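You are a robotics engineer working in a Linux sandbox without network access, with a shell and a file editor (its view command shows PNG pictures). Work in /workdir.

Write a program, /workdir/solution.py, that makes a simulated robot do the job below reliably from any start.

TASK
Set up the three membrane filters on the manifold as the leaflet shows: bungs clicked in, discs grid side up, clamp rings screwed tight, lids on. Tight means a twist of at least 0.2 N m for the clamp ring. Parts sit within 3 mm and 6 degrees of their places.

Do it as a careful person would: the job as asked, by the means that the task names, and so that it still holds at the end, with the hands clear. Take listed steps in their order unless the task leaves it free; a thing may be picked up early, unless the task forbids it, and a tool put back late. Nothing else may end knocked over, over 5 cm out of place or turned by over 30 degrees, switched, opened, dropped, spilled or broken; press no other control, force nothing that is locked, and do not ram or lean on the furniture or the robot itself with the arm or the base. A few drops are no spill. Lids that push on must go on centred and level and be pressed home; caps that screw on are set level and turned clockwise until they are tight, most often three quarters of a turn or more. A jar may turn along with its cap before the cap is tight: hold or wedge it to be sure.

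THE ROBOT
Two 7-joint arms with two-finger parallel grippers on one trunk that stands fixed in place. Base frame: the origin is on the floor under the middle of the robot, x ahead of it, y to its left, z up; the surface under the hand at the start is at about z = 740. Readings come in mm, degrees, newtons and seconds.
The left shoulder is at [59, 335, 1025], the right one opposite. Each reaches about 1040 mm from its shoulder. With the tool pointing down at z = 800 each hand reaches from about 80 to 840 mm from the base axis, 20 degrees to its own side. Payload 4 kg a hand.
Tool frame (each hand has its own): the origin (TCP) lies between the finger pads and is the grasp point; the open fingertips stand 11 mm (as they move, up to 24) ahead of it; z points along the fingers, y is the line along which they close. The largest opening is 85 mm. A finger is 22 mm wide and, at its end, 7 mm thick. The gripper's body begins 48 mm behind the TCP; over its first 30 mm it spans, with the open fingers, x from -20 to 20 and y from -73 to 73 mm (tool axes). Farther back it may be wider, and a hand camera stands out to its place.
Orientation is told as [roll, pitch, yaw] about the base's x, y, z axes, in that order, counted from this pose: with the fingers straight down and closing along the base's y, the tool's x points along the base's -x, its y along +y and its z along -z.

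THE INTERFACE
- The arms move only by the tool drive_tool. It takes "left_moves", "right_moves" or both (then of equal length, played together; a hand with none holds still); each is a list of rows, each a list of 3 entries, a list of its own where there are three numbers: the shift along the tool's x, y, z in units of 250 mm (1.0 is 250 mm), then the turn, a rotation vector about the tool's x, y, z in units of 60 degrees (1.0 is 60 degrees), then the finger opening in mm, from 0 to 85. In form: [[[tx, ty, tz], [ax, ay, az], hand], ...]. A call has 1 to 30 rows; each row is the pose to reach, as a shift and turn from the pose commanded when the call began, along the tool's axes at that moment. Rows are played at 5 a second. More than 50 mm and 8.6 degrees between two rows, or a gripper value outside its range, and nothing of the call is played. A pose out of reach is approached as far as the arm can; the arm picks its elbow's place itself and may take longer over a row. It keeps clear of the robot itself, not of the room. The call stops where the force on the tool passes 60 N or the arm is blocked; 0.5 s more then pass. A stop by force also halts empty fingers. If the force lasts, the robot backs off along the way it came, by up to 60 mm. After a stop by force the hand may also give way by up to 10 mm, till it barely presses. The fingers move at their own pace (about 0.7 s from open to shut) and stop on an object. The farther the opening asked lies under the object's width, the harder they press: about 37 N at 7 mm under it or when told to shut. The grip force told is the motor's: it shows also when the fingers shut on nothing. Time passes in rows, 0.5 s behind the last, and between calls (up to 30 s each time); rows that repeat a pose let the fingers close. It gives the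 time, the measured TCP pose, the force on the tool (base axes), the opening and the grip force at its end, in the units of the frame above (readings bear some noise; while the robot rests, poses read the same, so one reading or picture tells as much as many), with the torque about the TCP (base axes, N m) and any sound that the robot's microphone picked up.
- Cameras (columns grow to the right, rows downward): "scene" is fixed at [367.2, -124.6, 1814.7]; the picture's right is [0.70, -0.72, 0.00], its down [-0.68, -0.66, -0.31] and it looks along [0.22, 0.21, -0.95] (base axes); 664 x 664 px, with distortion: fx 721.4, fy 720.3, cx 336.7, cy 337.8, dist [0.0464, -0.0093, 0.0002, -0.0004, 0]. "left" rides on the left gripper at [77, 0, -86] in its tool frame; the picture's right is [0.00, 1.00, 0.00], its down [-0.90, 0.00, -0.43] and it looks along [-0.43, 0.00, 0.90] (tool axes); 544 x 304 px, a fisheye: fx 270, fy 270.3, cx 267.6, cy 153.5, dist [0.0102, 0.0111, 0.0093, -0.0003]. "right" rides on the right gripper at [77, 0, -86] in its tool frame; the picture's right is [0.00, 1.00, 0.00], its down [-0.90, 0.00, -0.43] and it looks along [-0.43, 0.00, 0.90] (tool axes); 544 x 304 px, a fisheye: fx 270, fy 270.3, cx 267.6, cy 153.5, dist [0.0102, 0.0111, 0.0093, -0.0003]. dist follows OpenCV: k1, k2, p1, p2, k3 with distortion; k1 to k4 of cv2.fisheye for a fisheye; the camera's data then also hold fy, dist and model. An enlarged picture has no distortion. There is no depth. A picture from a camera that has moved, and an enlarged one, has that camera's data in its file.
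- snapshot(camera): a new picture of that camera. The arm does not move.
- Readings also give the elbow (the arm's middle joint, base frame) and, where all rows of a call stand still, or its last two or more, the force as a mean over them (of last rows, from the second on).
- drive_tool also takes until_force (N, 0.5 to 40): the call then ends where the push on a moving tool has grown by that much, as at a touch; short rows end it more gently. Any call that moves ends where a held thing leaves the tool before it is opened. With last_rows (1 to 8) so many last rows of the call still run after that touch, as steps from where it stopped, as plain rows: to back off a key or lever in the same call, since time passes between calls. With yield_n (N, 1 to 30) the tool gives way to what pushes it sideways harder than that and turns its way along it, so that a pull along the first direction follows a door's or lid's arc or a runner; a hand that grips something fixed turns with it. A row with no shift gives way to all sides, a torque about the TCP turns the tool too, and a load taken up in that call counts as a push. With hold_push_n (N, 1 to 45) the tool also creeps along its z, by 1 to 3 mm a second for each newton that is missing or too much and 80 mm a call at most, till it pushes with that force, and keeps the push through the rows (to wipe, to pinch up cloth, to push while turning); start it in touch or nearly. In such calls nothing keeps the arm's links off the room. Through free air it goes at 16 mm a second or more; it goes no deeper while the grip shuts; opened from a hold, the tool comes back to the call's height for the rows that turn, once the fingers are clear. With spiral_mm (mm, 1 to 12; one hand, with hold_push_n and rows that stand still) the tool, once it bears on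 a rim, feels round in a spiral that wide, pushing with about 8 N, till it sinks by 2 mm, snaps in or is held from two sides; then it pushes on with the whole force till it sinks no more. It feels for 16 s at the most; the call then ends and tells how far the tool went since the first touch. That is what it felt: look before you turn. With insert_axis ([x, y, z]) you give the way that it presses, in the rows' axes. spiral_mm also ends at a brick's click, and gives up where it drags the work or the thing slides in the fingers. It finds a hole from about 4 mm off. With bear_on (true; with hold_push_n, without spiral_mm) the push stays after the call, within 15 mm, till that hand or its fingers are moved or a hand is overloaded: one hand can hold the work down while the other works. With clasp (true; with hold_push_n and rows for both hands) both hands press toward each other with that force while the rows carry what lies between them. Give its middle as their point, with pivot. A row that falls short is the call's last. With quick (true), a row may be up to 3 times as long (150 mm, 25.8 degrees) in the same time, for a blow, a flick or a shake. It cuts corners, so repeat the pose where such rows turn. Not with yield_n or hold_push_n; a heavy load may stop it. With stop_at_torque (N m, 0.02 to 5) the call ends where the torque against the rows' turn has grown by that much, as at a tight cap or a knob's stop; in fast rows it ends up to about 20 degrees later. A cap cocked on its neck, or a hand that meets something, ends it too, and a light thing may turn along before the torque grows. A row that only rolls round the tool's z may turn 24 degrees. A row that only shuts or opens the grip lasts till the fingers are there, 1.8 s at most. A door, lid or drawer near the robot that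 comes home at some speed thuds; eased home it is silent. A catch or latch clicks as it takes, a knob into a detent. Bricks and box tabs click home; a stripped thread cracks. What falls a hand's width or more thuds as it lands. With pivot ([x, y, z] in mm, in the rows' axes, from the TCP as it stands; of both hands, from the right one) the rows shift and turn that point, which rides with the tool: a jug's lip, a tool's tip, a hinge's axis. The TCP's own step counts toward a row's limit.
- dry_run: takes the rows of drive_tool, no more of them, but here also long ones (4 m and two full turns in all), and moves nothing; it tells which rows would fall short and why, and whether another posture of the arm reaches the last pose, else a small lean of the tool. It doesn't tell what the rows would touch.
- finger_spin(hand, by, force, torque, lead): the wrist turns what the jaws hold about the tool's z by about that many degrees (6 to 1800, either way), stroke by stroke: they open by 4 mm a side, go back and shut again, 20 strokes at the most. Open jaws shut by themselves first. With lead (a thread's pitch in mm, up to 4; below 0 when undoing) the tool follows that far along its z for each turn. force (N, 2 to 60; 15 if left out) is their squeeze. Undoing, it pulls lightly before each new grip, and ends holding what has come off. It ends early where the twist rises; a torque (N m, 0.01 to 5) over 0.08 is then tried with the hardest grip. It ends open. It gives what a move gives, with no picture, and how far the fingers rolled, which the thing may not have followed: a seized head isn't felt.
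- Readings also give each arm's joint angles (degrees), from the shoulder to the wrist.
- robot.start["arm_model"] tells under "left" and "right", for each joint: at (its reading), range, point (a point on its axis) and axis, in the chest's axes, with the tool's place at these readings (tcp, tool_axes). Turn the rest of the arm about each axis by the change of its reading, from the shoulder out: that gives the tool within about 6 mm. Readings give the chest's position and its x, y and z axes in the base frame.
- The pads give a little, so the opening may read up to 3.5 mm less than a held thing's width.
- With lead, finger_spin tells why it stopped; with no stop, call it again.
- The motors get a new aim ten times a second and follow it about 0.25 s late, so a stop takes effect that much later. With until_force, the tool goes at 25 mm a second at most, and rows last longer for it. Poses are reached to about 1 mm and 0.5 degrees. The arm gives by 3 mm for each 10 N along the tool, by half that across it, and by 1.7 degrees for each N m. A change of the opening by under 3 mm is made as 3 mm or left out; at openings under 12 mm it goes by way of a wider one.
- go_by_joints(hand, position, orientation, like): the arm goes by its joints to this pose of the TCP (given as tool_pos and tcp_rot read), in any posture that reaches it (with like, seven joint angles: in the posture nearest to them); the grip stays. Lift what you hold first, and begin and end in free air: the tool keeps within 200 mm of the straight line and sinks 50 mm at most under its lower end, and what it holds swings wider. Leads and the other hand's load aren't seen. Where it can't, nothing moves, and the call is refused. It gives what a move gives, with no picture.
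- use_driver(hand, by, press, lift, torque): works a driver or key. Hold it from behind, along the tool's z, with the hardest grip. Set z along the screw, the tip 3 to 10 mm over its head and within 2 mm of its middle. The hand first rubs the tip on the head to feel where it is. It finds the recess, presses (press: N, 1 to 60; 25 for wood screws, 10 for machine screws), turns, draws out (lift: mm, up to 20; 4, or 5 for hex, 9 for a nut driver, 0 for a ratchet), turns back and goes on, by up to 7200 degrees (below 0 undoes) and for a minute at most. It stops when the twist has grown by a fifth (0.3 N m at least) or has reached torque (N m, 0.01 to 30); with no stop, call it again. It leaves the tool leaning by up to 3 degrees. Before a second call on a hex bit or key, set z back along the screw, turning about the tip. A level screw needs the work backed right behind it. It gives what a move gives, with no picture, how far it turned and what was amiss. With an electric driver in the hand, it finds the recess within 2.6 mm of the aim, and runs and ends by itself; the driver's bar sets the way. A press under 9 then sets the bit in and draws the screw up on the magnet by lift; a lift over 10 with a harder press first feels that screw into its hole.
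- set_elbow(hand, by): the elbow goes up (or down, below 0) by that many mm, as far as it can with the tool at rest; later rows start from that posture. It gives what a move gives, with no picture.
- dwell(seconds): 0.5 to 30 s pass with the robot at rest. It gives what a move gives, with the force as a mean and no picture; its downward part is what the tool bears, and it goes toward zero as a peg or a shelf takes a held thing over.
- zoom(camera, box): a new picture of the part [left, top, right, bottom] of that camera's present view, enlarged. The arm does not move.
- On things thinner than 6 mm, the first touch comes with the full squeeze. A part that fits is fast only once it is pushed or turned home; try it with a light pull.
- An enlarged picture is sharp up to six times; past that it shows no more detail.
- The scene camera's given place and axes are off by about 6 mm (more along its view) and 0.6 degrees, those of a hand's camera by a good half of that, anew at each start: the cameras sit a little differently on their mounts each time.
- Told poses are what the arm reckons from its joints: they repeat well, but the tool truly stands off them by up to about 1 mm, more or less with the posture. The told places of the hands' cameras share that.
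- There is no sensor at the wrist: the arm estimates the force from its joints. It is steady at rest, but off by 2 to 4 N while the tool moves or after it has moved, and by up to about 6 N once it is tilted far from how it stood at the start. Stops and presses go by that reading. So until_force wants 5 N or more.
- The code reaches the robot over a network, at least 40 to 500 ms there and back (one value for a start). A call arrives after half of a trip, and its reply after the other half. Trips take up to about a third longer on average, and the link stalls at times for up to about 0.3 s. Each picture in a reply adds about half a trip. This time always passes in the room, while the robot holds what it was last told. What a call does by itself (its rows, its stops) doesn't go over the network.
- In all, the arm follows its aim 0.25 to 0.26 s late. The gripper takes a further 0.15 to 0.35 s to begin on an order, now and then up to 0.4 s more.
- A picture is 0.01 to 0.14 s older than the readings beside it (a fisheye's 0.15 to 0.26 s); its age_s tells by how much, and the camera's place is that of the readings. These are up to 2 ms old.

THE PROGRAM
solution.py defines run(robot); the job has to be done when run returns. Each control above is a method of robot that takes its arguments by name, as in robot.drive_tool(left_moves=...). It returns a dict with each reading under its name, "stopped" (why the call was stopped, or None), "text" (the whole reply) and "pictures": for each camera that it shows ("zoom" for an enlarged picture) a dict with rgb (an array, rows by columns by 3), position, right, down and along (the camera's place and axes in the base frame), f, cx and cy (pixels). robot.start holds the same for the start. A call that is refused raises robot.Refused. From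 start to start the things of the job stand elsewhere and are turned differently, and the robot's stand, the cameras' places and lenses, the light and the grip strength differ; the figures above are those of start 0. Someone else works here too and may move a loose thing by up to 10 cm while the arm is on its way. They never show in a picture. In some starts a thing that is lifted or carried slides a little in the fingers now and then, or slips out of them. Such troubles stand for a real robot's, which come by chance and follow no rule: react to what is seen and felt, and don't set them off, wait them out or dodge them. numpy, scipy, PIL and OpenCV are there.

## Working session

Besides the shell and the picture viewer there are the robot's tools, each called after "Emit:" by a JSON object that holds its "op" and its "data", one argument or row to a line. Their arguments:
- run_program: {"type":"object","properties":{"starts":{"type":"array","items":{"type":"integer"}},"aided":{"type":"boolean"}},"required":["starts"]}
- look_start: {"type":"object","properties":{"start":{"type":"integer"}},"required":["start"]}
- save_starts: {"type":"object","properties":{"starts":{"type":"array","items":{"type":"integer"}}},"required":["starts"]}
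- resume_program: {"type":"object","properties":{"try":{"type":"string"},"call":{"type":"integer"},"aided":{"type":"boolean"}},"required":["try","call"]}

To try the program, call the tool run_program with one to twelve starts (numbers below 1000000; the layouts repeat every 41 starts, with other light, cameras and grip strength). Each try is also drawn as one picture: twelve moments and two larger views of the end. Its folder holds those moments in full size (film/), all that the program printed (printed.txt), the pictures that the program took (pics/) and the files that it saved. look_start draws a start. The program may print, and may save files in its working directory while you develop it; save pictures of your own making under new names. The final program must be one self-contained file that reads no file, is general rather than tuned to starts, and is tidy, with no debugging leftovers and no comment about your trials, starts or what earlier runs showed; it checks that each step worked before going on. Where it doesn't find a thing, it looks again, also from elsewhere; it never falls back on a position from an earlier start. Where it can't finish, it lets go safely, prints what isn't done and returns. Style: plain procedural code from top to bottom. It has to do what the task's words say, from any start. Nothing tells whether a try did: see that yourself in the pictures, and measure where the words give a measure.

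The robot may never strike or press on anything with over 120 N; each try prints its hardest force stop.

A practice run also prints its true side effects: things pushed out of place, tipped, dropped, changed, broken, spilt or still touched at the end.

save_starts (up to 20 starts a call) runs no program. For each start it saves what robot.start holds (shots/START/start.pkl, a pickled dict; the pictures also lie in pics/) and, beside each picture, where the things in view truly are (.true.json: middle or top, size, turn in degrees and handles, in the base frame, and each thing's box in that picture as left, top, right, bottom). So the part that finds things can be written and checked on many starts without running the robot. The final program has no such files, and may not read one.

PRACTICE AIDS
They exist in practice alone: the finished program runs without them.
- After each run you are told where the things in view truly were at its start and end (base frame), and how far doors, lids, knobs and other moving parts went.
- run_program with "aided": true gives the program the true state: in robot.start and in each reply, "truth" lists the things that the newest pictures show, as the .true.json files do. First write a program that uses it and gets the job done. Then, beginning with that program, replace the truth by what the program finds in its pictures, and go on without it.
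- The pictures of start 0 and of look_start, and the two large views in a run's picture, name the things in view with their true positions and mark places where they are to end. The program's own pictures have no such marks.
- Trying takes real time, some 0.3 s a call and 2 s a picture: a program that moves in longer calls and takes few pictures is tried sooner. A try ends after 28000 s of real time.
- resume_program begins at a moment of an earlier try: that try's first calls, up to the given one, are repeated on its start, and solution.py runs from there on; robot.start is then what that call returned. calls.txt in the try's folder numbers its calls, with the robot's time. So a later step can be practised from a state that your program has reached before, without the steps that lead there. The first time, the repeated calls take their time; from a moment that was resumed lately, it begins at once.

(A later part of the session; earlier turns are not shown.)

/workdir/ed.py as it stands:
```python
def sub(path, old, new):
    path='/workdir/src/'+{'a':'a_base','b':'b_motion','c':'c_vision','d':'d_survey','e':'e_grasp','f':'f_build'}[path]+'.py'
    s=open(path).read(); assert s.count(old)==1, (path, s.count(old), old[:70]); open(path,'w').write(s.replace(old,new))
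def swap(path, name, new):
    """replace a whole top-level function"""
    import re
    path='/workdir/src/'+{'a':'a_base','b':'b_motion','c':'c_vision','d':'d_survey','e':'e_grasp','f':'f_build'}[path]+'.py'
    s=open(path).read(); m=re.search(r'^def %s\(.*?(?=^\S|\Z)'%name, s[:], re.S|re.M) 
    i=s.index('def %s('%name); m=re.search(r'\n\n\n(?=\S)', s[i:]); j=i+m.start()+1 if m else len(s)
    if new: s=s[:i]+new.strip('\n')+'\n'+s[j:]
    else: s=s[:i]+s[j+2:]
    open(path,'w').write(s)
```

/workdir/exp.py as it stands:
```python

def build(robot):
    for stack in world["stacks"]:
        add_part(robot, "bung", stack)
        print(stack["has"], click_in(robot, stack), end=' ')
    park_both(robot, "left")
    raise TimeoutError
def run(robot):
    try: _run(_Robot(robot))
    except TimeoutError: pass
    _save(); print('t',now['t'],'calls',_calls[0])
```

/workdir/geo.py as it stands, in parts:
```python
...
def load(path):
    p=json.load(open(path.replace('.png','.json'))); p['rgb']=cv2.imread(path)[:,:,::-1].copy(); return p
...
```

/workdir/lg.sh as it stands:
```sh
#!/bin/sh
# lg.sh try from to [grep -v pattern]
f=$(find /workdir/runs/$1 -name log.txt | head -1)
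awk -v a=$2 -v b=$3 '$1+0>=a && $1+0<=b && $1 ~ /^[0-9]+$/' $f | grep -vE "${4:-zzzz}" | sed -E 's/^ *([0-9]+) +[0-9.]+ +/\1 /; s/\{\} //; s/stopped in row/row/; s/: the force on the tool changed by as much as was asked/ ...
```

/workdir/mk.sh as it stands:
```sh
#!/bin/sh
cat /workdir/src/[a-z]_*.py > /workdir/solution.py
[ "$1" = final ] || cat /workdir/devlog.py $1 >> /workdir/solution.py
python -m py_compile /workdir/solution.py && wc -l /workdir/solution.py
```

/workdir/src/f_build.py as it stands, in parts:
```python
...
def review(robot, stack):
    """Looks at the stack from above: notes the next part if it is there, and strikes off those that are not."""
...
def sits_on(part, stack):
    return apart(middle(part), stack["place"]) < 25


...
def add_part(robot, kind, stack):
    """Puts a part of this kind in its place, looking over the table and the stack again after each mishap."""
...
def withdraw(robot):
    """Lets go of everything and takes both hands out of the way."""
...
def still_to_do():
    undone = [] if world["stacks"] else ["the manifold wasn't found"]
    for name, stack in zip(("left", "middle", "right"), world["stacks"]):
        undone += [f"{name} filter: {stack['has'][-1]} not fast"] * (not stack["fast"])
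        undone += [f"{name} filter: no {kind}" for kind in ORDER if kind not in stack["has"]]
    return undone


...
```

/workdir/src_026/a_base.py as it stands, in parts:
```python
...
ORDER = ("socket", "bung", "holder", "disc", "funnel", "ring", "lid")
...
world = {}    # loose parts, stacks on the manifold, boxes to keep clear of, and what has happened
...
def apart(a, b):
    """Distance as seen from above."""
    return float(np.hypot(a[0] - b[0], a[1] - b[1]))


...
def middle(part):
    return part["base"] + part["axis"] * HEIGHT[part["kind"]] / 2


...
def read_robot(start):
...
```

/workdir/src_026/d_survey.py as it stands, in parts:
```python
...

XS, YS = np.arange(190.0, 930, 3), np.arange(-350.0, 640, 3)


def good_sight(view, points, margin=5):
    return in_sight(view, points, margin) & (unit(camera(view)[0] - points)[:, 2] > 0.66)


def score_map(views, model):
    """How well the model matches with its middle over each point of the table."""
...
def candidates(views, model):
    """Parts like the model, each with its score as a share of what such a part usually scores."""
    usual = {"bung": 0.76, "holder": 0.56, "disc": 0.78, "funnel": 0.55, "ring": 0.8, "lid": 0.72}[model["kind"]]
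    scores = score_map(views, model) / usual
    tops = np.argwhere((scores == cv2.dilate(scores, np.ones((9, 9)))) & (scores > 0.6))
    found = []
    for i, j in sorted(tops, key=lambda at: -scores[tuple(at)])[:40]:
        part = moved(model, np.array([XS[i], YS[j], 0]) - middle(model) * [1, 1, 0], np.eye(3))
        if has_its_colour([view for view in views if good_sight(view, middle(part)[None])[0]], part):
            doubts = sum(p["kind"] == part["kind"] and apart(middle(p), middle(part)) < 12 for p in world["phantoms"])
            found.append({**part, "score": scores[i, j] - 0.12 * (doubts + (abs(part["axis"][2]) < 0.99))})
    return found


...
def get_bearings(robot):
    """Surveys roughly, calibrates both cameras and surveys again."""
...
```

```bash
cd /workdir; W=170 ./lg.sh 028_start21 136 190 '\. [dg] |travel|^ *[0-9]+ +[0-9.]+ +T ' | head -32; echo; W=170 ./lg.sh 028_start23 175 226 '\. [dg] |travel|^ *[0-9]+ +[0-9.]+ +T ' | head -32
```

```text
136 < click_in = True
136 > add_part bung stack[649.0 91.0 0.0]
136 > fetch bung stack[649.0 91.0 0.0]
136 > pick_up bung@[508.0 184.0 740.0]^[0.0 0.0] stack[649.0 91.0 0.0]
136 > reach_for bung@[508.0 184.0 740.0]^[0.0 0.0] stack[649.0 91.0 0.0]
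136 < plan_grasp bung@[508.0 184.0 740.0]^[0.0 0.0] stack[649.0 91.0 0.0] (left,right) = (left,0,0,[17.9 34.3 0.0 97.6 -0.0 48.2 -2.9])
142 < locate bung@[508.0 184.0 740.0]^[0.0 0.0] 14 1 = bung@[505.7 182.9 740.0]^[0.2 -0.1] sh0.85 #20
145 < locate bung@[505.7 182.9 740.0]^[0.2 -0.1] sh0.85 6 1 = None #21
145 < locate bung@[505.7 182.9 740.0]^[0.2 -0.1] sh0.85 6 30 ([1.0 0.0 -0.0],[0.7 0.7 -0.0],[0.0 1.0 0.0],[-0.7 0.7 0.0]) = None #22
145 < locate bung@[505.8 182.9 766.0]^[-0.2 0.1]v 6 3 = None #23
145 < reach_for = None
145 < pick_up = None
145 < fetch = None
145 > survey 
166 < find_manifold list9 = True
166 < find_parts list9 = None 
166 < survey = None
166 > review stack[649.0 94.0 0.0]
166 > hover stack[649.0 94.0 0.0] 70 830.00
169 < hover = (left,[649.0 94.0 846.3],M)
169 > sits_right left bung stack[649.0 94.0 0.0]
171 < locate bung@[649.0 94.0 794.0]^[0.0 0.0] 4 2 () = None #24
171 < locate bung@[649.0 94.0 794.0]^[0.0 0.0] 14 30 ([1.0 0.0 0.0],[0.7 0.7 0.0],[0.0 1.0 0.0],[-0.7 0.7 0.0]) = bung@[647.1 92.3 779.8]^[1.5 -1.2] sh0.46 #25
174 < locate bung@[649.0 94.0 794.0]^[0.0 0.0] 4 2 () = None #26
174 < locate bung@[649.0 94.0 794.0]^[0.0 0.0] 14 30 ([1.0 0.0 0.0],[0.7 0.7 0.0],[0.0 1.0 0.0],[-0.7 0.7 0.0]) = bung@[647.5 92.2 779.7]^[1.1 -2.0] sh0.48 #27
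174 < sits_right = False
176 < locate socket@[649.0 94.0 788.0]^[0.0 0.0] 8 0.50 = socket@[648.9 91.2 787.9]^[-0.1 -0.0] sh0.77 #28
176 < measure_stack left socket stack[648.8 91.2 0.0] = True
176 < review = None
176 > fetch bung stack[648.8 91.2 0.0]
176 > pick_up bung@[559.0 193.0 740.0]^[0.0 0.0] stack[648.8 91.2 0.0]
176 > reach_for bung@[559.0 193.0 740.0]^[0.0 0.0] stack[648.8 91.2 0.0]

175 < click_in = True
175 > add_part bung stack[760.0 26.0 0.0]
175 > fetch bung stack[760.0 26.0 0.0]
175 > pick_up bung@[451.0 223.0 740.0]^[0.0 0.0] stack[760.0 26.0 0.0]
175 > reach_for bung@[451.0 223.0 740.0]^[0.0 0.0] stack[760.0 26.0 0.0]
175 < plan_grasp bung@[451.0 223.0 740.0]^[0.0 0.0] stack[760.0 26.0 0.0] (left,right) = (left,0,24,[28.5 37.8 0.0 96.3 19.1 64.2 -144.7])
180 < locate bung@[451.0 223.0 740.0]^[0.0 0.0] 14 1 = bung@[448.8 223.4 740.4]^[-0.1 0.0] sh0.87 #26
183 < locate bung@[448.8 223.4 740.4]^[-0.1 0.0] sh0.87 6 1 = None #27
183 < locate bung@[448.8 223.4 740.4]^[-0.1 0.0] sh0.87 6 30 ([1.0 0.0 0.0],[0.7 0.7 0.0],[0.0 1.0 -0.0],[-0.7 0.7 -0.0]) = None #28
183 < locate bung@[448.7 223.4 766.4]^[0.1 -0.0]v 6 3 = None #29
183 < reach_for = None
183 < pick_up = None
183 < fetch = None
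183 > survey 
203 < find_manifold list9 = True
203 < find_parts list9 = None 
203 < survey = None
203 > review stack[760.0 26.0 0.0]
203 > hover stack[760.0 26.0 0.0] 70 830.00
205 < hover = (left,[754.4 26.0 849.4],M)
205 > sits_right left bung stack[760.0 26.0 0.0]
207 < locate bung@[760.0 26.0 794.0]^[0.0 0.0] 4 2 () = None #30
207 < locate bung@[760.0 26.0 794.0]^[0.0 0.0] 14 30 ([1.0 0.0 0.0],[0.7 0.7 0.0],[0.0 1.0 0.0],[-0.7 0.7 0.0]) = bung@[755.2 26.3 779.8]^[3.8 -2.2] sh0.61 #31
210 < locate bung@[760.0 26.0 794.0]^[0.0 0.0] 4 2 () = None #32
210 < locate bung@[760.0 26.0 794.0]^[0.0 0.0] 14 30 ([1.0 0.0 0.0],[0.7 0.7 0.0],[0.0 1.0 0.0],[-0.7 0.7 0.0]) = bung@[758.3 25.2 782.3]^[-2.3 1.1] sh0.57 #33
210 < sits_right = False
212 < locate socket@[760.0 26.0 788.0]^[0.0 0.0] 8 0.50 = socket@[757.2 25.8 788.0]^[0.0 -0.0] sh0.79 #34
212 < measure_stack left socket stack[757.2 25.8 0.0] = True
212 < review = None
212 > fetch bung stack[757.2 25.8 0.0]
212 > pick_up bung@[520.0 196.0 740.0]^[0.0 0.0] stack[757.2 25.8 0.0]
212 > reach_for bung@[520.0 196.0 740.0]^[0.0 0.0] stack[757.2 25.8 0.0]
```

```bash
cd /workdir; ./mk.sh final; awk 'length>120{print FILENAME":"FNR": "length": "$0}' src/*.py; python -m pyflakes solution.py 2>&1 | head; python - <<'E'
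import glob,json,collections,re,ast
c=collections.Counter()
for s in range(40):
    seen=set()
    for f in glob.glob(f'shots/{s}/**/*.true.json',recursive=True):
        for t in json.load(open(f))['things']:
            if t['name'] in('membrane disc','filter funnel','funnel lid','rubber bung','clamp ring','filter holder'): seen.add((t['name'],t['tilt'],tuple(t['centre'])))
    for n,t,_ in seen: c[n,t]+=1
print(c)
src=open('solution.py').read(); tree=ast.parse(src)
names=[n.name for n in tree.body if isinstance(n,ast.FunctionDef)]+[t.id for n in tree.body if isinstance(n,ast.Assign) for t in ast.walk(n.targets[0]) if isinstance(t,ast.Name)]
print('unused',[n for n in names if len(re.findall(r'\b%s\b'%n,src))<2], 'dups',[n for n,k in collections.Counter(names).items() if k>1])
E
```

```text
1552 /workdir/solution.py
src/d_survey.py:180: 121:         for yaw, lean, aside, distance in ((180, 25, 0, 390), (180, 28, 0, 165), (115, 5, 45, 170), (115, 10, -110, 350),
src/f_build.py:187: 121:     part = min(parts, key=lambda p: apart(middle(p), stack["place"]) + 300 * p.get("tries", 0) * (not sits_on(p, stack)))
src/f_build.py:320: 129:                 if stack["has"][-1] == kind and not stack["fast"] and (click_in if kind == "bung" else screw_ring)(robot, stack):
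python3.13: No module named pyflakes
Counter({('funnel lid', 0): 120, ('filter funnel', 0): 120, ('membrane disc', 0): 120, ('filter holder', 0): 114, ('rubber bung', 0): 80, ('clamp ring', 0): 40, ('filter holder', 180): 6})
unused ['run'] dups []
```

```bash
cd /workdir; python - <<'E'
from ed import *
sub('d','''        for yaw, lean, aside, distance in ((180, 25, 0, 390), (180, 28, 0, 165), (115, 5, 45, 170), (115, 10, -110, 350),
                                           (180, 0, 0, 160), (245, 5, -45, 170), (245, 10, 110, 350)):
''','''        for yaw, lean, aside, distance in SIGHTS:
''')
sub('d','''XS, YS = np.arange(190.0, 930, 3), np.arange(-350.0, 640, 3)
''','''XS, YS = np.arange(190.0, 930, 3), np.arange(-350.0, 640, 3)

# Views for calibrating a camera: the hand's yaw and lean, how far aside and how far away the mark is.
SIGHTS = ((180, 25, 0, 390), (180, 28, 0, 165), (115, 5, 45, 170), (115, 10, -110, 350),
          (180, 0, 0, 160), (245, 5, -45, 170), (245, 10, 110, 350))
''')
sub('d','''each with its score as a share of what such a part usually scores."""
    usual = {''','''each with its score as a share of a good match for that kind."""
    good = {''')
sub('d','score_map(views, model) / usual','score_map(views, model) / good')
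sub('f','''    part = min(parts, key=lambda p: apart(middle(p), stack["place"]) + 300 * p.get("tries", 0) * (not sits_on(p, stack)))
''','''    parts = [part for part in parts if sits_on(part, stack)] or parts
    part = min(parts, key=lambda p: apart(middle(p), stack["place"]) + 300 * p.get("tries", 0))
''')
swap('f','build','''
def build(robot):
    """Goes through the leaflet's steps, each for all the stacks that are ready for it."""
    for before, kind in zip(ORDER, ORDER[1:]):
        fasten = click_in if kind == "bung" else screw_ring
        for stack in world["stacks"]:
            if stack["has"][-1] == before and stack["fast"]:
                add_part(robot, kind, stack)
            for _ in range(3):
                if stack["has"][-1] == kind and not stack["fast"] and fasten(robot, stack):
                    stack["fast"] = True
''')
swap('f','run','''
def run(robot):
    read_robot(robot.start)
    try:
        if get_bearings(robot):
            for _ in range(3):
                build(robot)
                for stack in world["stacks"]:
                    review(robot, stack)
                if not still_to_do():
                    break
    except robot.Refused as refusal:
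        print("Stopped by a refused move:", refusal)
    withdraw(robot)
    print("Not done: " + "; ".join(still_to_do()) if still_to_do() else "All three filters are set up.")
''')
E
./mk.sh; awk 'length>120{print FILENAME":"FNR": "length": "$0}' src/*.py; python fake.py 4 2>&1 | tail -3; python -c "
for l in (19,20,21,22,23,24,25,27,28,29,30,31,32,33,34,35,36,37,38,39): print(l+41*3,end=' ')"
```

```text
1619 /workdir/solution.py
4 b:L0 b:L0 b:L-14 h:L0 h:L-14v HO=1 h:L-14 d:L0 d:L0 d:L-14 f:L0 f:L0 f:R0 r:L0 via1(1s) via1(1s) screw=1 r:L0 screw=1 r:R0 screw=1 l:L0 l:L0 l:L-14 [] legs 112 t 773 cpu 9 []
142 143 144 145 146 147 148 150 151 152 153 154 155 156 157 158 159 160 161 162 
```

Emit:
{"op": "run_program", "data": {
  "starts": [142,143,144,145,146,147,148,150,151,152,153,154]
}}

```text
start 142: the program ran to its end; ended at 1719 s after 911 calls; force stops 0; side effects: none; picture: runs/029_start142/film.png
truly, at the start (base frame, mm): filter manifold middle [659.0, 85.0, 774.0], turned -91.0 degrees; filter holder middle [380.0, 454.0, 769.0], turned 158.0 degrees; membrane disc middle [374.0, 261.0, 758.0], turned -84.0 degrees; filter funnel middle [379.0, -192.0, 772.0], turned -113.0 degrees; funnel lid middle [377.0, 13.0, 754.0], turned 176.0 degrees; filter holder middle [550.0, 467.0, 769.0], turned -147.0 degrees; membrane disc middle [446.0, 269.0, 758.0], turned -84.0 degrees; filter funnel middle [643.0, -185.0, 772.0], turned -42.0 degrees; funnel lid middle [547.0, 48.0, 754.0], turned -33.0 degrees; filter holder middle [710.0, 358.0, 769.0], turned 179.0 degrees; membrane disc middle [518.0, 277.0, 758.0], turned -84.0 degrees; filter funnel middle [561.0, -150.0, 772.0], turned -94.0 degrees; funnel lid middle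 [559.0, -54.0, 754.0], turned -86.0 degrees; rubber bung middle [366.0, 126.0, 753.0], turned -129.0 degrees; clamp ring middle [477.0, -174.0, 750.0], turned 129.0 degrees; rubber bung middle [553.0, 179.0, 753.0], turned 87.0 degrees
truly, at the end (base frame, mm): filter manifold middle [659.0, 85.0, 774.0], turned -91.0 degrees; filter holder middle [657.0, -9.0, 825.0], turned 21.0 degrees; filter funnel middle [657.0, -9.0, 886.0], turned 155.0 degrees; funnel lid middle [657.0, -9.0, 925.0], turned 115.0 degrees; filter holder middle [659.0, 86.0, 825.0], turned 101.0 degrees; filter funnel middle [661.0, 180.0, 886.0], turned 71.0 degrees; funnel lid middle [661.0, 181.0, 925.0], turned 12.0 degrees; filter holder middle [661.0, 180.0, 825.0], turned 72.0 degrees; membrane disc middle [661.0, 180.0, 853.0], turned -160.0 degrees; filter funnel middle [659.0, 86.0, 886.0], turned 39.0 degrees; funnel lid middle [660.0, 85.0, 925.0], turned -56.0 degrees; rubber bung middle [657.0, -10.0, 807.0], turned -159.0 degrees; clamp ring middle [659.0, 86.0, 852.0], turned 77.0 degrees; rubber bung middle [661.0, 180.0, 807.0], turned 86.0 degrees; clamp ring middle [661.0, 180.0, 852.0], turned 121.0 degrees; rubber bung middle [659.0, 85.0, 807.0], turned -45.0 degrees
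All three filters are set up.
t 1718.6 calls 911

start 143: the program ran to its end; ended at 1880 s after 1057 calls; force stops 0; side effects: none; picture: runs/029_start143/film.png
truly, at the start (base frame, mm): filter manifold middle [584.0, 163.0, 774.0], turned -91.0 degrees; filter holder middle [321.0, 410.0, 774.0], turned -90.0 degrees; membrane disc middle [314.0, 342.0, 758.0], turned -92.0 degrees; filter funnel middle [329.0, -182.0, 772.0], turned -47.0 degrees; funnel lid middle [467.0, 29.0, 754.0], turned 64.0 degrees; filter holder middle [622.0, 398.0, 769.0], turned -148.0 degrees; membrane disc middle [386.0, 340.0, 758.0], turned -92.0 degrees; filter funnel middle [453.0, 156.0, 772.0], turned -1.0 degrees; funnel lid middle [360.0, 139.0, 754.0], turned -132.0 degrees; filter holder middle [590.0, 492.0, 769.0], turned 75.0 degrees; membrane disc middle [457.0, 338.0, 758.0], turned -92.0 degrees; filter funnel middle [592.0, -80.0, 772.0], turned -2.0 degrees; funnel lid middle [416.0, -88.0, 754.0], turned 125.0 degrees; rubber bung middle [339.0, 274.0, 753.0], turned 97.0 degrees; clamp ring middle [511.0, -74.0, 750.0], turned 165.0 degrees; rubber bung middle [400.0, 493.0, 753.0], turned -42.0 degrees
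truly, at the end (base frame, mm): filter manifold middle [584.0, 163.0, 774.0], turned -91.0 degrees; filter holder middle [582.0, 67.0, 825.0], turned -174.0 degrees; membrane disc middle [582.0, 67.0, 853.0], turned 173.0 degrees; filter funnel middle [582.0, 67.0, 886.0], turned -109.0 degrees; funnel lid middle [583.0, 162.0, 925.0], turned 79.0 degrees; filter holder middle [585.0, 258.0, 825.0], turned 131.0 degrees; filter funnel middle [585.0, 257.0, 886.0], turned -17.0 degrees; funnel lid middle [585.0, 256.0, 925.0], turned -118.0 degrees; filter holder middle [583.0, 163.0, 825.0], turned 22.0 degrees; filter funnel middle [583.0, 163.0, 886.0], turned 91.0 degrees; funnel lid middle [582.0, 67.0, 925.0], turned 140.0 degrees; rubber bung middle [584.0, 163.0, 807.0], turned 101.0 degrees; clamp ring middle [583.0, 163.0, 852.0], turned 95.0 degrees; rubber bung middle [582.0, 68.0, 807.0], turned 66.0 degrees; clamp ring middle [582.0, 67.0, 852.0], turned -90.0 degrees; rubber bung middle [585.0, 258.0, 807.0], turned 95.0 degrees
All three filters are set up.
t 1880.0 calls 1057

start 144: the program ran to its end; ended at 1765 s after 901 calls; force stops 0; side effects: none; picture: runs/029_start144/film.png
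truly, at the start (base frame, mm): filter manifold middle [650.0, 92.0, 774.0], turned -86.0 degrees; filter holder middle [357.0, 419.0, 769.0], turned -124.0 degrees; membrane disc middle [349.0, 306.0, 758.0], turned -101.0 degrees; filter funnel middle [601.0, -158.0, 772.0], turned -98.0 degrees; funnel lid middle [501.0, 51.0, 754.0], turned 95.0 degrees; filter holder middle [738.0, 423.0, 769.0], turned 124.0 degrees; membrane disc middle [419.0, 293.0, 758.0], turned -101.0 degrees; filter funnel middle [484.0, -164.0, 772.0], turned 13.0 degrees; funnel lid middle [424.0, 183.0, 754.0], turned -28.0 degrees; filter holder middle [520.0, 443.0, 769.0], turned 6.0 degrees; membrane disc middle [490.0, 279.0, 758.0], turned -101.0 degrees; filter funnel middle [399.0, -185.0, 772.0], turned -154.0 degrees; funnel lid middle [540.0, -47.0, 754.0], turned -66.0 degrees; rubber bung middle [429.0, 98.0, 753.0], turned 59.0 degrees; clamp ring middle [363.0, -83.0, 750.0], turned 47.0 degrees; rubber bung middle [507.0, 183.0, 753.0], turned 55.0 degrees
truly, at the end (base frame, mm): filter manifold middle [650.0, 92.0, 774.0], turned -86.0 degrees; filter holder middle [656.0, -3.0, 825.0], turned -11.0 degrees; membrane disc middle [656.0, -4.0, 853.0], turned -81.0 degrees; filter funnel middle [642.0, 186.0, 886.0], turned 117.0 degrees; funnel lid middle [643.0, 186.0, 925.0], turned 111.0 degrees; filter holder middle [642.0, 186.0, 825.0], turned 103.0 degrees; membrane disc middle [650.0, 92.0, 853.0], turned 173.0 degrees; filter funnel middle [650.0, 92.0, 886.0], turned 46.0 degrees; funnel lid middle [656.0, -3.0, 925.0], turned -132.0 degrees; filter holder middle [650.0, 92.0, 825.0], turned -109.0 degrees; membrane disc middle [643.0, 186.0, 853.0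], turned -166.0 degrees; filter funnel middle [656.0, -3.0, 886.0], turned 93.0 degrees; funnel lid middle [650.0, 92.0, 925.0], turned -36.0 degrees; rubber bung middle [657.0, -3.0, 807.0], turned 57.0 degrees; clamp ring middle [650.0, 92.0, 852.0], turned 7.0 degrees; rubber bung middle [650.0, 92.0, 807.0], turned 55.0 degrees
All three filters are set up.
t 1764.7 calls 901

start 145: the program ran to its end; ended at 1310 s after 876 calls; force stops 0; side effects: none; picture: runs/029_start145/film.png
truly, at the start (base frame, mm): filter manifold middle [519.0, 94.0, 774.0], turned -90.0 degrees; filter holder middle [457.0, 463.0, 769.0], turned -125.0 degrees; membrane disc middle [275.0, 301.0, 758.0], turned -95.0 degrees; filter funnel middle [261.0, -230.0, 772.0], turned -127.0 degrees; funnel lid middle [320.0, 222.0, 754.0], turned -66.0 degrees; filter holder middle [346.0, 426.0, 769.0], turned 23.0 degrees; membrane disc middle [347.0, 294.0, 758.0], turned -95.0 degrees; filter funnel middle [423.0, -226.0, 772.0], turned -35.0 degrees; funnel lid middle [314.0, 112.0, 754.0], turned -133.0 degrees; filter holder middle [574.0, 429.0, 769.0], turned 68.0 degrees; membrane disc middle [419.0, 288.0, 758.0], turned -95.0 degrees; filter funnel middle [402.0, -100.0, 772.0], turned 140.0 degrees; funnel lid middle [393.0, -11.0, 754.0], turned 125.0 degrees; rubber bung middle [230.0, 197.0, 753.0], turned -124.0 degrees; clamp ring middle [271.0, -87.0, 750.0], turned -49.0 degrees; rubber bung middle [414.0, 132.0, 753.0], turned -54.0 degrees
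truly, at the end (base frame, mm): filter manifold middle [519.0, 94.0, 774.0], turned -90.0 degrees; filter holder middle [519.0, -1.0, 825.0], turned 131.0 degrees; filter funnel middle [520.0, 0.0, 886.0], turned -21.0 degrees; funnel lid middle [520.0, 188.0, 925.0], turned -66.0 degrees; filter holder middle [519.0, 94.0, 825.0], turned -35.0 degrees; filter funnel middle [519.0, 94.0, 886.0], turned -30.0 degrees; funnel lid middle [520.0, 0.0, 925.0], turned -163.0 degrees; filter holder middle [519.0, 189.0, 825.0], turned 38.0 degrees; filter funnel middle [519.0, 189.0, 886.0], turned 151.0 degrees; funnel lid middle [519.0, 94.0, 925.0], turned 125.0 degrees; rubber bung middle [519.0, -1.0, 807.0], turned 179.0 degrees; clamp ring middle [519.0, -1.0, 852.0], turned -89.0 degrees; rubber bung middle [519.0, 94.0, 807.0], turned -56.0 degrees; clamp ring middle [519.0, 94.0, 852.0], turned -129.0 degrees; rubber bung middle [519.0, 189.0, 807.0], turned -158.0 degrees; clamp ring middle [519.0, 189.0, 852.0], turned -128.0 degrees
All three filters are set up.
t 1310.3 calls 876

start 146: the program ran to its end; ended at 2164 s after 1225 calls; force stops 0; side effects: none; picture: runs/029_start146/film.png
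truly, at the start (base frame, mm): filter manifold middle [758.0, 121.0, 774.0], turned -90.0 degrees; filter holder middle [556.0, 459.0, 769.0], turned 36.0 degrees; membrane disc middle [513.0, 307.0, 758.0], turned -100.0 degrees; filter funnel middle [492.0, -157.0, 772.0], turned -96.0 degrees; funnel lid middle [451.0, 451.0, 754.0], turned 108.0 degrees; filter holder middle [490.0, 150.0, 769.0], turned -38.0 degrees; membrane disc middle [584.0, 294.0, 758.0], turned -100.0 degrees; filter funnel middle [477.0, -234.0, 772.0], turned -83.0 degrees; funnel lid middle [609.0, 145.0, 754.0], turned 100.0 degrees; filter holder middle [772.0, 402.0, 769.0], turned -137.0 degrees; membrane disc middle [655.0, 281.0, 758.0], turned -100.0 degrees; filter funnel middle [738.0, -265.0, 772.0], turned -23.0 degrees; funnel lid middle [563.0, 21.0, 754.0], turned 22.0 degrees; rubber bung middle [647.0, -36.0, 753.0], turned 106.0 degrees; clamp ring middle [517.0, -62.0, 750.0], turned -113.0 degrees; rubber bung middle [673.0, 82.0, 753.0], turned 94.0 degrees
truly, at the end (base frame, mm): filter manifold middle [758.0, 121.0, 774.0], turned -90.0 degrees; filter funnel middle [759.0, 215.0, 886.0], turned -171.0 degrees; funnel lid middle [758.0, 121.0, 925.0], turned 3.0 degrees; filter holder middle [758.0, 121.0, 825.0], turned -81.0 degrees; filter funnel middle [758.0, 121.0, 886.0], turned 154.0 degrees; funnel lid middle [759.0, 215.0, 925.0], turned 100.0 degrees; filter holder middle [758.0, 215.0, 825.0], turned 145.0 degrees; filter funnel middle [758.0, 25.0, 886.0], turned -76.0 degrees; funnel lid middle [758.0, 25.0, 925.0], turned 67.0 degrees; rubber bung middle [758.0, 121.0, 807.0], turned 127.0 degrees; clamp ring middle [758.0, 121.0, 852.0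], turned -99.0 degrees; rubber bung middle [759.0, 216.0, 807.0], turned 95.0 degrees; clamp ring middle [758.0, 25.0, 852.0], turned 20.0 degrees; rubber bung middle [757.0, 26.0, 807.0], turned 142.0 degrees; clamp ring middle [758.0, 215.0, 852.0], turned 123.0 degrees; flow valve middle [469.0, -380.0, 762.0], turned -90.0 degrees
All three filters are set up.
t 2163.5 calls 1225

start 147: the program ran to its end; ended at 1567 s after 948 calls; force stops 0; side effects: none; picture: runs/029_start147/film.png
truly, at the start (base frame, mm): filter manifold middle [593.0, 204.0, 774.0], turned -94.0 degrees; filter holder middle [320.0, 470.0, 774.0], turned -91.0 degrees; membrane disc middle [303.0, 368.0, 758.0], turned -84.0 degrees; filter funnel middle [406.0, 42.0, 772.0], turned -45.0 degrees; funnel lid middle [359.0, 303.0, 754.0], turned 85.0 degrees; filter holder middle [627.0, 474.0, 769.0], turned -142.0 degrees; membrane disc middle [375.0, 375.0, 758.0], turned -84.0 degrees; filter funnel middle [454.0, -131.0, 772.0], turned 140.0 degrees; funnel lid middle [487.0, 229.0, 754.0], turned -136.0 degrees; filter holder middle [446.0, 547.0, 769.0], turned -63.0 degrees; membrane disc middle [447.0, 382.0, 758.0], turned -84.0 degrees; filter funnel middle [598.0, -170.0, 772.0], turned 10.0 degrees; funnel lid middle [476.0, 146.0, 754.0], turned -106.0 degrees; rubber bung middle [288.0, 263.0, 753.0], turned 71.0 degrees; clamp ring middle [322.0, 14.0, 750.0], turned 75.0 degrees; rubber bung middle [493.0, 305.0, 753.0], turned -157.0 degrees
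truly, at the end (base frame, mm): filter manifold middle [593.0, 203.0, 774.0], turned -94.0 degrees; filter holder middle [586.0, 109.0, 825.0], turned 165.0 degrees; filter funnel middle [600.0, 298.0, 886.0], turned 86.0 degrees; funnel lid middle [586.0, 109.0, 925.0], turned 114.0 degrees; filter holder middle [600.0, 298.0, 825.0], turned 134.0 degrees; membrane disc middle [593.0, 203.0, 853.0], turned -164.0 degrees; filter funnel middle [594.0, 203.0, 886.0], turned -126.0 degrees; funnel lid middle [601.0, 298.0, 925.0], turned -76.0 degrees; filter holder middle [593.0, 203.0, 825.0], turned -66.0 degrees; membrane disc middle [600.0, 298.0, 853.0], turned -170.0 degrees; filter funnel middle [586.0, 109.0, 886.0], turned 176.0 degrees; funnel lid middle [593.0, 203.0, 925.0], turned -61.0 degrees; rubber bung middle [593.0, 203.0, 807.0], turned 70.0 degrees; clamp ring middle [586.0, 109.0, 852.0], turned 37.0 degrees; rubber bung middle [600.0, 298.0, 807.0], turned -160.0 degrees; clamp ring middle [593.0, 203.0, 852.0], turned 90.0 degrees
All three filters are set up.
t 1567.4 calls 948

start 148: the program ran to its end; ended at 1622 s after 847 calls; force stops 0; side effects: none; picture: runs/029_start148/film.png
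truly, at the start (base frame, mm): filter manifold middle [533.0, 90.0, 774.0], turned -89.0 degrees; filter holder middle [329.0, 445.0, 769.0], turned 34.0 degrees; membrane disc middle [268.0, 299.0, 758.0], turned -100.0 degrees; filter funnel middle [533.0, -164.0, 772.0], turned -177.0 degrees; funnel lid middle [275.0, 201.0, 754.0], turned 16.0 degrees; filter holder middle [622.0, 415.0, 769.0], turned 9.0 degrees; membrane disc middle [338.0, 286.0, 758.0], turned -100.0 degrees; filter funnel middle [374.0, -232.0, 772.0], turned 85.0 degrees; funnel lid middle [347.0, 110.0, 754.0], turned -79.0 degrees; filter holder middle [548.0, 402.0, 769.0], turned 103.0 degrees; membrane disc middle [409.0, 274.0, 758.0], turned -100.0 degrees; filter funnel middle [295.0, -161.0, 772.0], turned -163.0 degrees; funnel lid middle [424.0, -50.0, 754.0], turned 167.0 degrees; rubber bung middle [523.0, 307.0, 753.0], turned 113.0 degrees; clamp ring middle [554.0, -264.0, 750.0], turned 111.0 degrees; rubber bung middle [286.0, -75.0, 753.0], turned -106.0 degrees
truly, at the end (base frame, mm): filter manifold middle [534.0, 90.0, 774.0], turned -89.0 degrees; filter holder middle [535.0, -5.0, 825.0], turned -19.0 degrees; filter funnel middle [533.0, 185.0, 886.0], turned -179.0 degrees; funnel lid middle [535.0, -4.0, 925.0], turned 77.0 degrees; filter holder middle [533.0, 90.0, 825.0], turned 1.0 degrees; filter funnel middle [535.0, -4.0, 886.0], turned 155.0 degrees; funnel lid middle [532.0, 185.0, 925.0], turned -67.0 degrees; filter holder middle [532.0, 185.0, 825.0], turned 3.0 degrees; filter funnel middle [533.0, 90.0, 886.0], turned -109.0 degrees; funnel lid middle [533.0, 91.0, 925.0], turned 138.0 degrees; rubber bung middle [532.0, 185.0, 807.0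], turned 142.0 degrees; clamp ring middle [535.0, -5.0, 852.0], turned 14.0 degrees; rubber bung middle [535.0, -5.0, 807.0], turned -78.0 degrees; clamp ring middle [533.0, 90.0, 852.0], turned 149.0 degrees; rubber bung middle [534.0, 90.0, 807.0], turned 98.0 degrees; clamp ring middle [532.0, 185.0, 852.0], turned -48.0 degrees
All three filters are set up.
t 1621.8 calls 847

start 150: the program ran to its end; ended at 1320 s after 867 calls; force stops 0; side effects: none; picture: runs/029_start150/film.png
truly, at the start (base frame, mm): filter manifold middle [532.0, 170.0, 774.0], turned 81.0 degrees; filter holder middle [568.0, 447.0, 769.0], turned -61.0 degrees; membrane disc middle [304.0, 403.0, 758.0], turned -98.0 degrees; filter funnel middle [273.0, -57.0, 772.0], turned 130.0 degrees; funnel lid middle [238.0, 219.0, 754.0], turned 116.0 degrees; filter holder middle [374.0, 165.0, 769.0], turned 42.0 degrees; membrane disc middle [375.0, 393.0, 758.0], turned -98.0 degrees; filter funnel middle [388.0, -29.0, 772.0], turned -113.0 degrees; funnel lid middle [330.0, 310.0, 754.0], turned 151.0 degrees; filter holder middle [388.0, 562.0, 769.0], turned 111.0 degrees; membrane disc middle [447.0, 382.0, 758.0], turned -98.0 degrees; filter funnel middle [409.0, 70.0, 772.0], turned -140.0 degrees; funnel lid middle [349.0, -137.0, 754.0], turned -60.0 degrees; rubber bung middle [255.0, 326.0, 753.0], turned -96.0 degrees; clamp ring middle [270.0, 23.0, 750.0], turned -95.0 degrees; rubber bung middle [337.0, 93.0, 753.0], turned 87.0 degrees
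truly, at the end (base frame, mm): filter manifold middle [532.0, 170.0, 774.0], turned 81.0 degrees; filter holder middle [546.0, 263.0, 825.0], turned -150.0 degrees; filter funnel middle [517.0, 76.0, 886.0], turned -122.0 degrees; funnel lid middle [532.0, 169.0, 925.0], turned -169.0 degrees; filter holder middle [532.0, 169.0, 825.0], turned -5.0 degrees; membrane disc middle [532.0, 169.0, 853.0], turned 169.0 degrees; filter funnel middle [532.0, 169.0, 886.0], turned 144.0 degrees; funnel lid middle [546.0, 263.0, 925.0], turned 136.0 degrees; filter holder middle [517.0, 76.0, 825.0], turned 87.0 degrees; membrane disc middle [546.0, 263.0, 853.0], turned 172.0 degrees; filter funnel middle [546.0, 263.0, 886.0], turned 142.0 degrees; funnel lid middle [518.0, 76.0, 925.0], turned -90.0 degrees; rubber bung middle [518.0, 76.0, 807.0], turned -81.0 degrees; clamp ring middle [517.0, 76.0, 852.0], turned -179.0 degrees; rubber bung middle [532.0, 170.0, 807.0], turned 130.0 degrees; clamp ring middle [532.0, 169.0, 852.0], turned -37.0 degrees
All three filters are set up.
t 1320.0 calls 867

start 151: the program ran to its end; ended at 1320 s after 870 calls; force stops 0; side effects: none; picture: runs/029_start151/film.png
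truly, at the start (base frame, mm): filter manifold middle [531.0, 103.0, 774.0], turned -84.0 degrees; filter holder middle [318.0, 449.0, 769.0], turned -12.0 degrees; membrane disc middle [273.0, 290.0, 758.0], turned -90.0 degrees; filter funnel middle [382.0, -146.0, 772.0], turned -14.0 degrees; funnel lid middle [261.0, 132.0, 754.0], turned -2.0 degrees; filter holder middle [462.0, 468.0, 769.0], turned -103.0 degrees; membrane disc middle [345.0, 290.0, 758.0], turned -90.0 degrees; filter funnel middle [258.0, -221.0, 772.0], turned -119.0 degrees; funnel lid middle [374.0, 62.0, 754.0], turned -11.0 degrees; filter holder middle [657.0, 365.0, 769.0], turned -11.0 degrees; membrane disc middle [417.0, 290.0, 758.0], turned -90.0 degrees; filter funnel middle [474.0, -188.0, 772.0], turned 12.0 degrees; funnel lid middle [397.0, -40.0, 754.0], turned 157.0 degrees; rubber bung middle [242.0, 209.0, 753.0], turned 155.0 degrees; clamp ring middle [282.0, -45.0, 750.0], turned 96.0 degrees; rubber bung middle [342.0, 172.0, 753.0], turned -47.0 degrees
truly, at the end (base frame, mm): filter manifold middle [531.0, 103.0, 774.0], turned -84.0 degrees; filter holder middle [540.0, 9.0, 825.0], turned -40.0 degrees; filter funnel middle [522.0, 198.0, 886.0], turned 21.0 degrees; funnel lid middle [540.0, 9.0, 925.0], turned -32.0 degrees; filter holder middle [531.0, 103.0, 825.0], turned -160.0 degrees; filter funnel middle [540.0, 9.0, 886.0], turned 118.0 degrees; funnel lid middle [522.0, 197.0, 925.0], turned 19.0 degrees; filter holder middle [521.0, 198.0, 825.0], turned -88.0 degrees; filter funnel middle [531.0, 103.0, 886.0], turned -132.0 degrees; funnel lid middle [531.0, 104.0, 925.0], turned 157.0 degrees; rubber bung middle [540.0, 8.0, 807.0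], turned 152.0 degrees; clamp ring middle [531.0, 103.0, 852.0], turned 68.0 degrees; rubber bung middle [531.0, 103.0, 807.0], turned -49.0 degrees; clamp ring middle [540.0, 9.0, 852.0], turned 128.0 degrees; rubber bung middle [522.0, 197.0, 807.0], turned 130.0 degrees; clamp ring middle [521.0, 198.0, 852.0], turned -39.0 degrees
All three filters are set up.
t 1319.5 calls 870

start 152: the program ran to its end; ended at 1616 s after 984 calls; force stops 0; side effects: none; picture: runs/029_start152/film.png
truly, at the start (base frame, mm): filter manifold middle [508.0, 170.0, 774.0], turned -77.0 degrees; filter holder middle [286.0, 551.0, 769.0], turned 149.0 degrees; membrane disc middle [275.0, 388.0, 758.0], turned -83.0 degrees; filter funnel middle [365.0, -137.0, 772.0], turned -33.0 degrees; funnel lid middle [366.0, 39.0, 754.0], turned 2.0 degrees; filter holder middle [529.0, 539.0, 769.0], turned 6.0 degrees; membrane disc middle [346.0, 396.0, 758.0], turned -83.0 degrees; filter funnel middle [334.0, -58.0, 772.0], turned 111.0 degrees; funnel lid middle [368.0, 127.0, 754.0], turned 131.0 degrees; filter holder middle [387.0, 537.0, 769.0], turned 64.0 degrees; membrane disc middle [418.0, 405.0, 758.0], turned -83.0 degrees; filter funnel middle [595.0, -121.0, 772.0], turned 149.0 degrees; funnel lid middle [265.0, -137.0, 754.0], turned 112.0 degrees; rubber bung middle [340.0, 243.0, 753.0], turned -24.0 degrees; clamp ring middle [294.0, 32.0, 750.0], turned -85.0 degrees; rubber bung middle [325.0, 318.0, 753.0], turned 96.0 degrees
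truly, at the end (base frame, mm): filter manifold middle [508.0, 170.0, 774.0], turned -77.0 degrees; filter holder middle [530.0, 77.0, 825.0], turned 110.0 degrees; filter funnel middle [530.0, 76.0, 886.0], turned -131.0 degrees; funnel lid middle [508.0, 169.0, 925.0], turned 33.0 degrees; filter holder middle [486.0, 262.0, 825.0], turned -32.0 degrees; membrane disc middle [508.0, 170.0, 853.0], turned 180.0 degrees; filter funnel middle [485.0, 262.0, 886.0], turned 53.0 degrees; funnel lid middle [485.0, 262.0, 925.0], turned 146.0 degrees; filter holder middle [508.0, 169.0, 825.0], turned 45.0 degrees; membrane disc middle [486.0, 262.0, 853.0], turned 176.0 degrees; filter funnel middle [507.0, 169.0, 886.0], turned -9.0 degrees; funnel lid middle [531.0, 76.0, 925.0], turned 142.0 degrees; rubber bung middle [486.0, 262.0, 807.0], turned -26.0 degrees; clamp ring middle [530.0, 77.0, 852.0], turned -136.0 degrees; rubber bung middle [508.0, 170.0, 807.0], turned -45.0 degrees; clamp ring middle [508.0, 169.0, 852.0], turned -16.0 degrees
All three filters are set up.
t 1615.6 calls 984

start 153: the program ran to its end; ended at 1422 s after 942 calls; force stops 0; side effects: none; picture: runs/029_start153/film.png
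truly, at the start (base frame, mm): filter manifold middle [637.0, 92.0, 774.0], turned -99.0 degrees; filter holder middle [344.0, 360.0, 769.0], turned -70.0 degrees; membrane disc middle [369.0, 281.0, 758.0], turned -88.0 degrees; filter funnel middle [436.0, -124.0, 772.0], turned -119.0 degrees; funnel lid middle [375.0, 119.0, 754.0], turned -165.0 degrees; filter holder middle [493.0, 451.0, 769.0], turned 11.0 degrees; membrane disc middle [441.0, 283.0, 758.0], turned -88.0 degrees; filter funnel middle [503.0, -43.0, 772.0], turned 166.0 degrees; funnel lid middle [508.0, 107.0, 754.0], turned 23.0 degrees; filter holder middle [660.0, 329.0, 769.0], turned -73.0 degrees; membrane disc middle [513.0, 286.0, 758.0], turned -88.0 degrees; filter funnel middle [713.0, -179.0, 772.0], turned -53.0 degrees; funnel lid middle [398.0, 196.0, 754.0], turned 177.0 degrees; rubber bung middle [478.0, 37.0, 753.0], turned 137.0 degrees; clamp ring middle [342.0, -103.0, 750.0], turned 10.0 degrees; rubber bung middle [428.0, 449.0, 753.0], turned -9.0 degrees
truly, at the end (base frame, mm): filter manifold middle [637.0, 92.0, 774.0], turned -99.0 degrees; filter holder middle [623.0, -1.0, 825.0], turned -170.0 degrees; membrane disc middle [623.0, -1.0, 853.0], turned 152.0 degrees; filter funnel middle [623.0, -1.0, 886.0], turned 74.0 degrees; funnel lid middle [623.0, -1.0, 925.0], turned -165.0 degrees; filter holder middle [637.0, 93.0, 825.0], turned -80.0 degrees; membrane disc middle [637.0, 92.0, 853.0], turned -166.0 degrees; filter funnel middle [652.0, 186.0, 886.0], turned -57.0 degrees; funnel lid middle [652.0, 186.0, 925.0], turned 52.0 degrees; filter holder middle [651.0, 186.0, 825.0], turned -143.0 degrees; membrane disc middle [652.0, 186.0,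 853.0], turned -158.0 degrees; filter funnel middle [637.0, 93.0, 886.0], turned 140.0 degrees; funnel lid middle [638.0, 92.0, 925.0], turned 177.0 degrees; rubber bung middle [637.0, 92.0, 807.0], turned 154.0 degrees; clamp ring middle [623.0, -1.0, 852.0], turned -62.0 degrees; rubber bung middle [623.0, -2.0, 807.0], turned -42.0 degrees
All three filters are set up.
t 1421.5 calls 942

start 154: the program ran to its end; ended at 1403 s after 888 calls; force stops 0; side effects: none; picture: runs/029_start154/film.png
truly, at the start (base frame, mm): filter manifold middle [722.0, 131.0, 774.0], turned 92.0 degrees; filter holder middle [636.0, 446.0, 769.0], turned 165.0 degrees; membrane disc middle [461.0, 300.0, 758.0], turned -97.0 degrees; filter funnel middle [477.0, -187.0, 772.0], turned 24.0 degrees; funnel lid middle [517.0, 81.0, 754.0], turned -91.0 degrees; filter holder middle [552.0, 440.0, 769.0], turned 0.0 degrees; membrane disc middle [532.0, 291.0, 758.0], turned -97.0 degrees; filter funnel middle [577.0, -219.0, 772.0], turned 112.0 degrees; funnel lid middle [610.0, 125.0, 754.0], turned 81.0 degrees; filter holder middle [787.0, 415.0, 769.0], turned -17.0 degrees; membrane disc middle [603.0, 282.0, 758.0], turned -97.0 degrees; filter funnel middle [513.0, 11.0, 772.0], turned 173.0 degrees; funnel lid middle [718.0, -180.0, 754.0], turned -69.0 degrees; rubber bung middle [440.0, 41.0, 753.0], turned -134.0 degrees; clamp ring middle [495.0, -83.0, 750.0], turned -116.0 degrees; rubber bung middle [452.0, 448.0, 753.0], turned 175.0 degrees
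truly, at the end (base frame, mm): filter manifold middle [722.0, 131.0, 774.0], turned 92.0 degrees; filter holder middle [721.0, 131.0, 825.0], turned 20.0 degrees; membrane disc middle [725.0, 36.0, 853.0], turned -91.0 degrees; filter funnel middle [725.0, 36.0, 886.0], turned 108.0 degrees; funnel lid middle [722.0, 131.0, 925.0], turned -121.0 degrees; filter holder middle [724.0, 36.0, 825.0], turned 174.0 degrees; membrane disc middle [721.0, 131.0, 853.0], turned 134.0 degrees; filter funnel middle [721.0, 131.0, 886.0], turned 11.0 degrees; funnel lid middle [718.0, 226.0, 925.0], turned 96.0 degrees; filter holder middle [719.0, 226.0, 825.0], turned -99.0 degrees; membrane disc middle [719.0, 226.0, 853.0], turned 179.0 degrees; filter funnel middle [718.0, 226.0, 886.0], turned -101.0 degrees; funnel lid middle [725.0, 36.0, 925.0], turned -85.0 degrees; rubber bung middle [722.0, 131.0, 807.0], turned -121.0 degrees; clamp ring middle [724.0, 36.0, 852.0], turned -151.0 degrees; rubber bung middle [724.0, 36.0, 807.0], turned 72.0 degrees
All three filters are set up.
t 1403.0 calls 888
```

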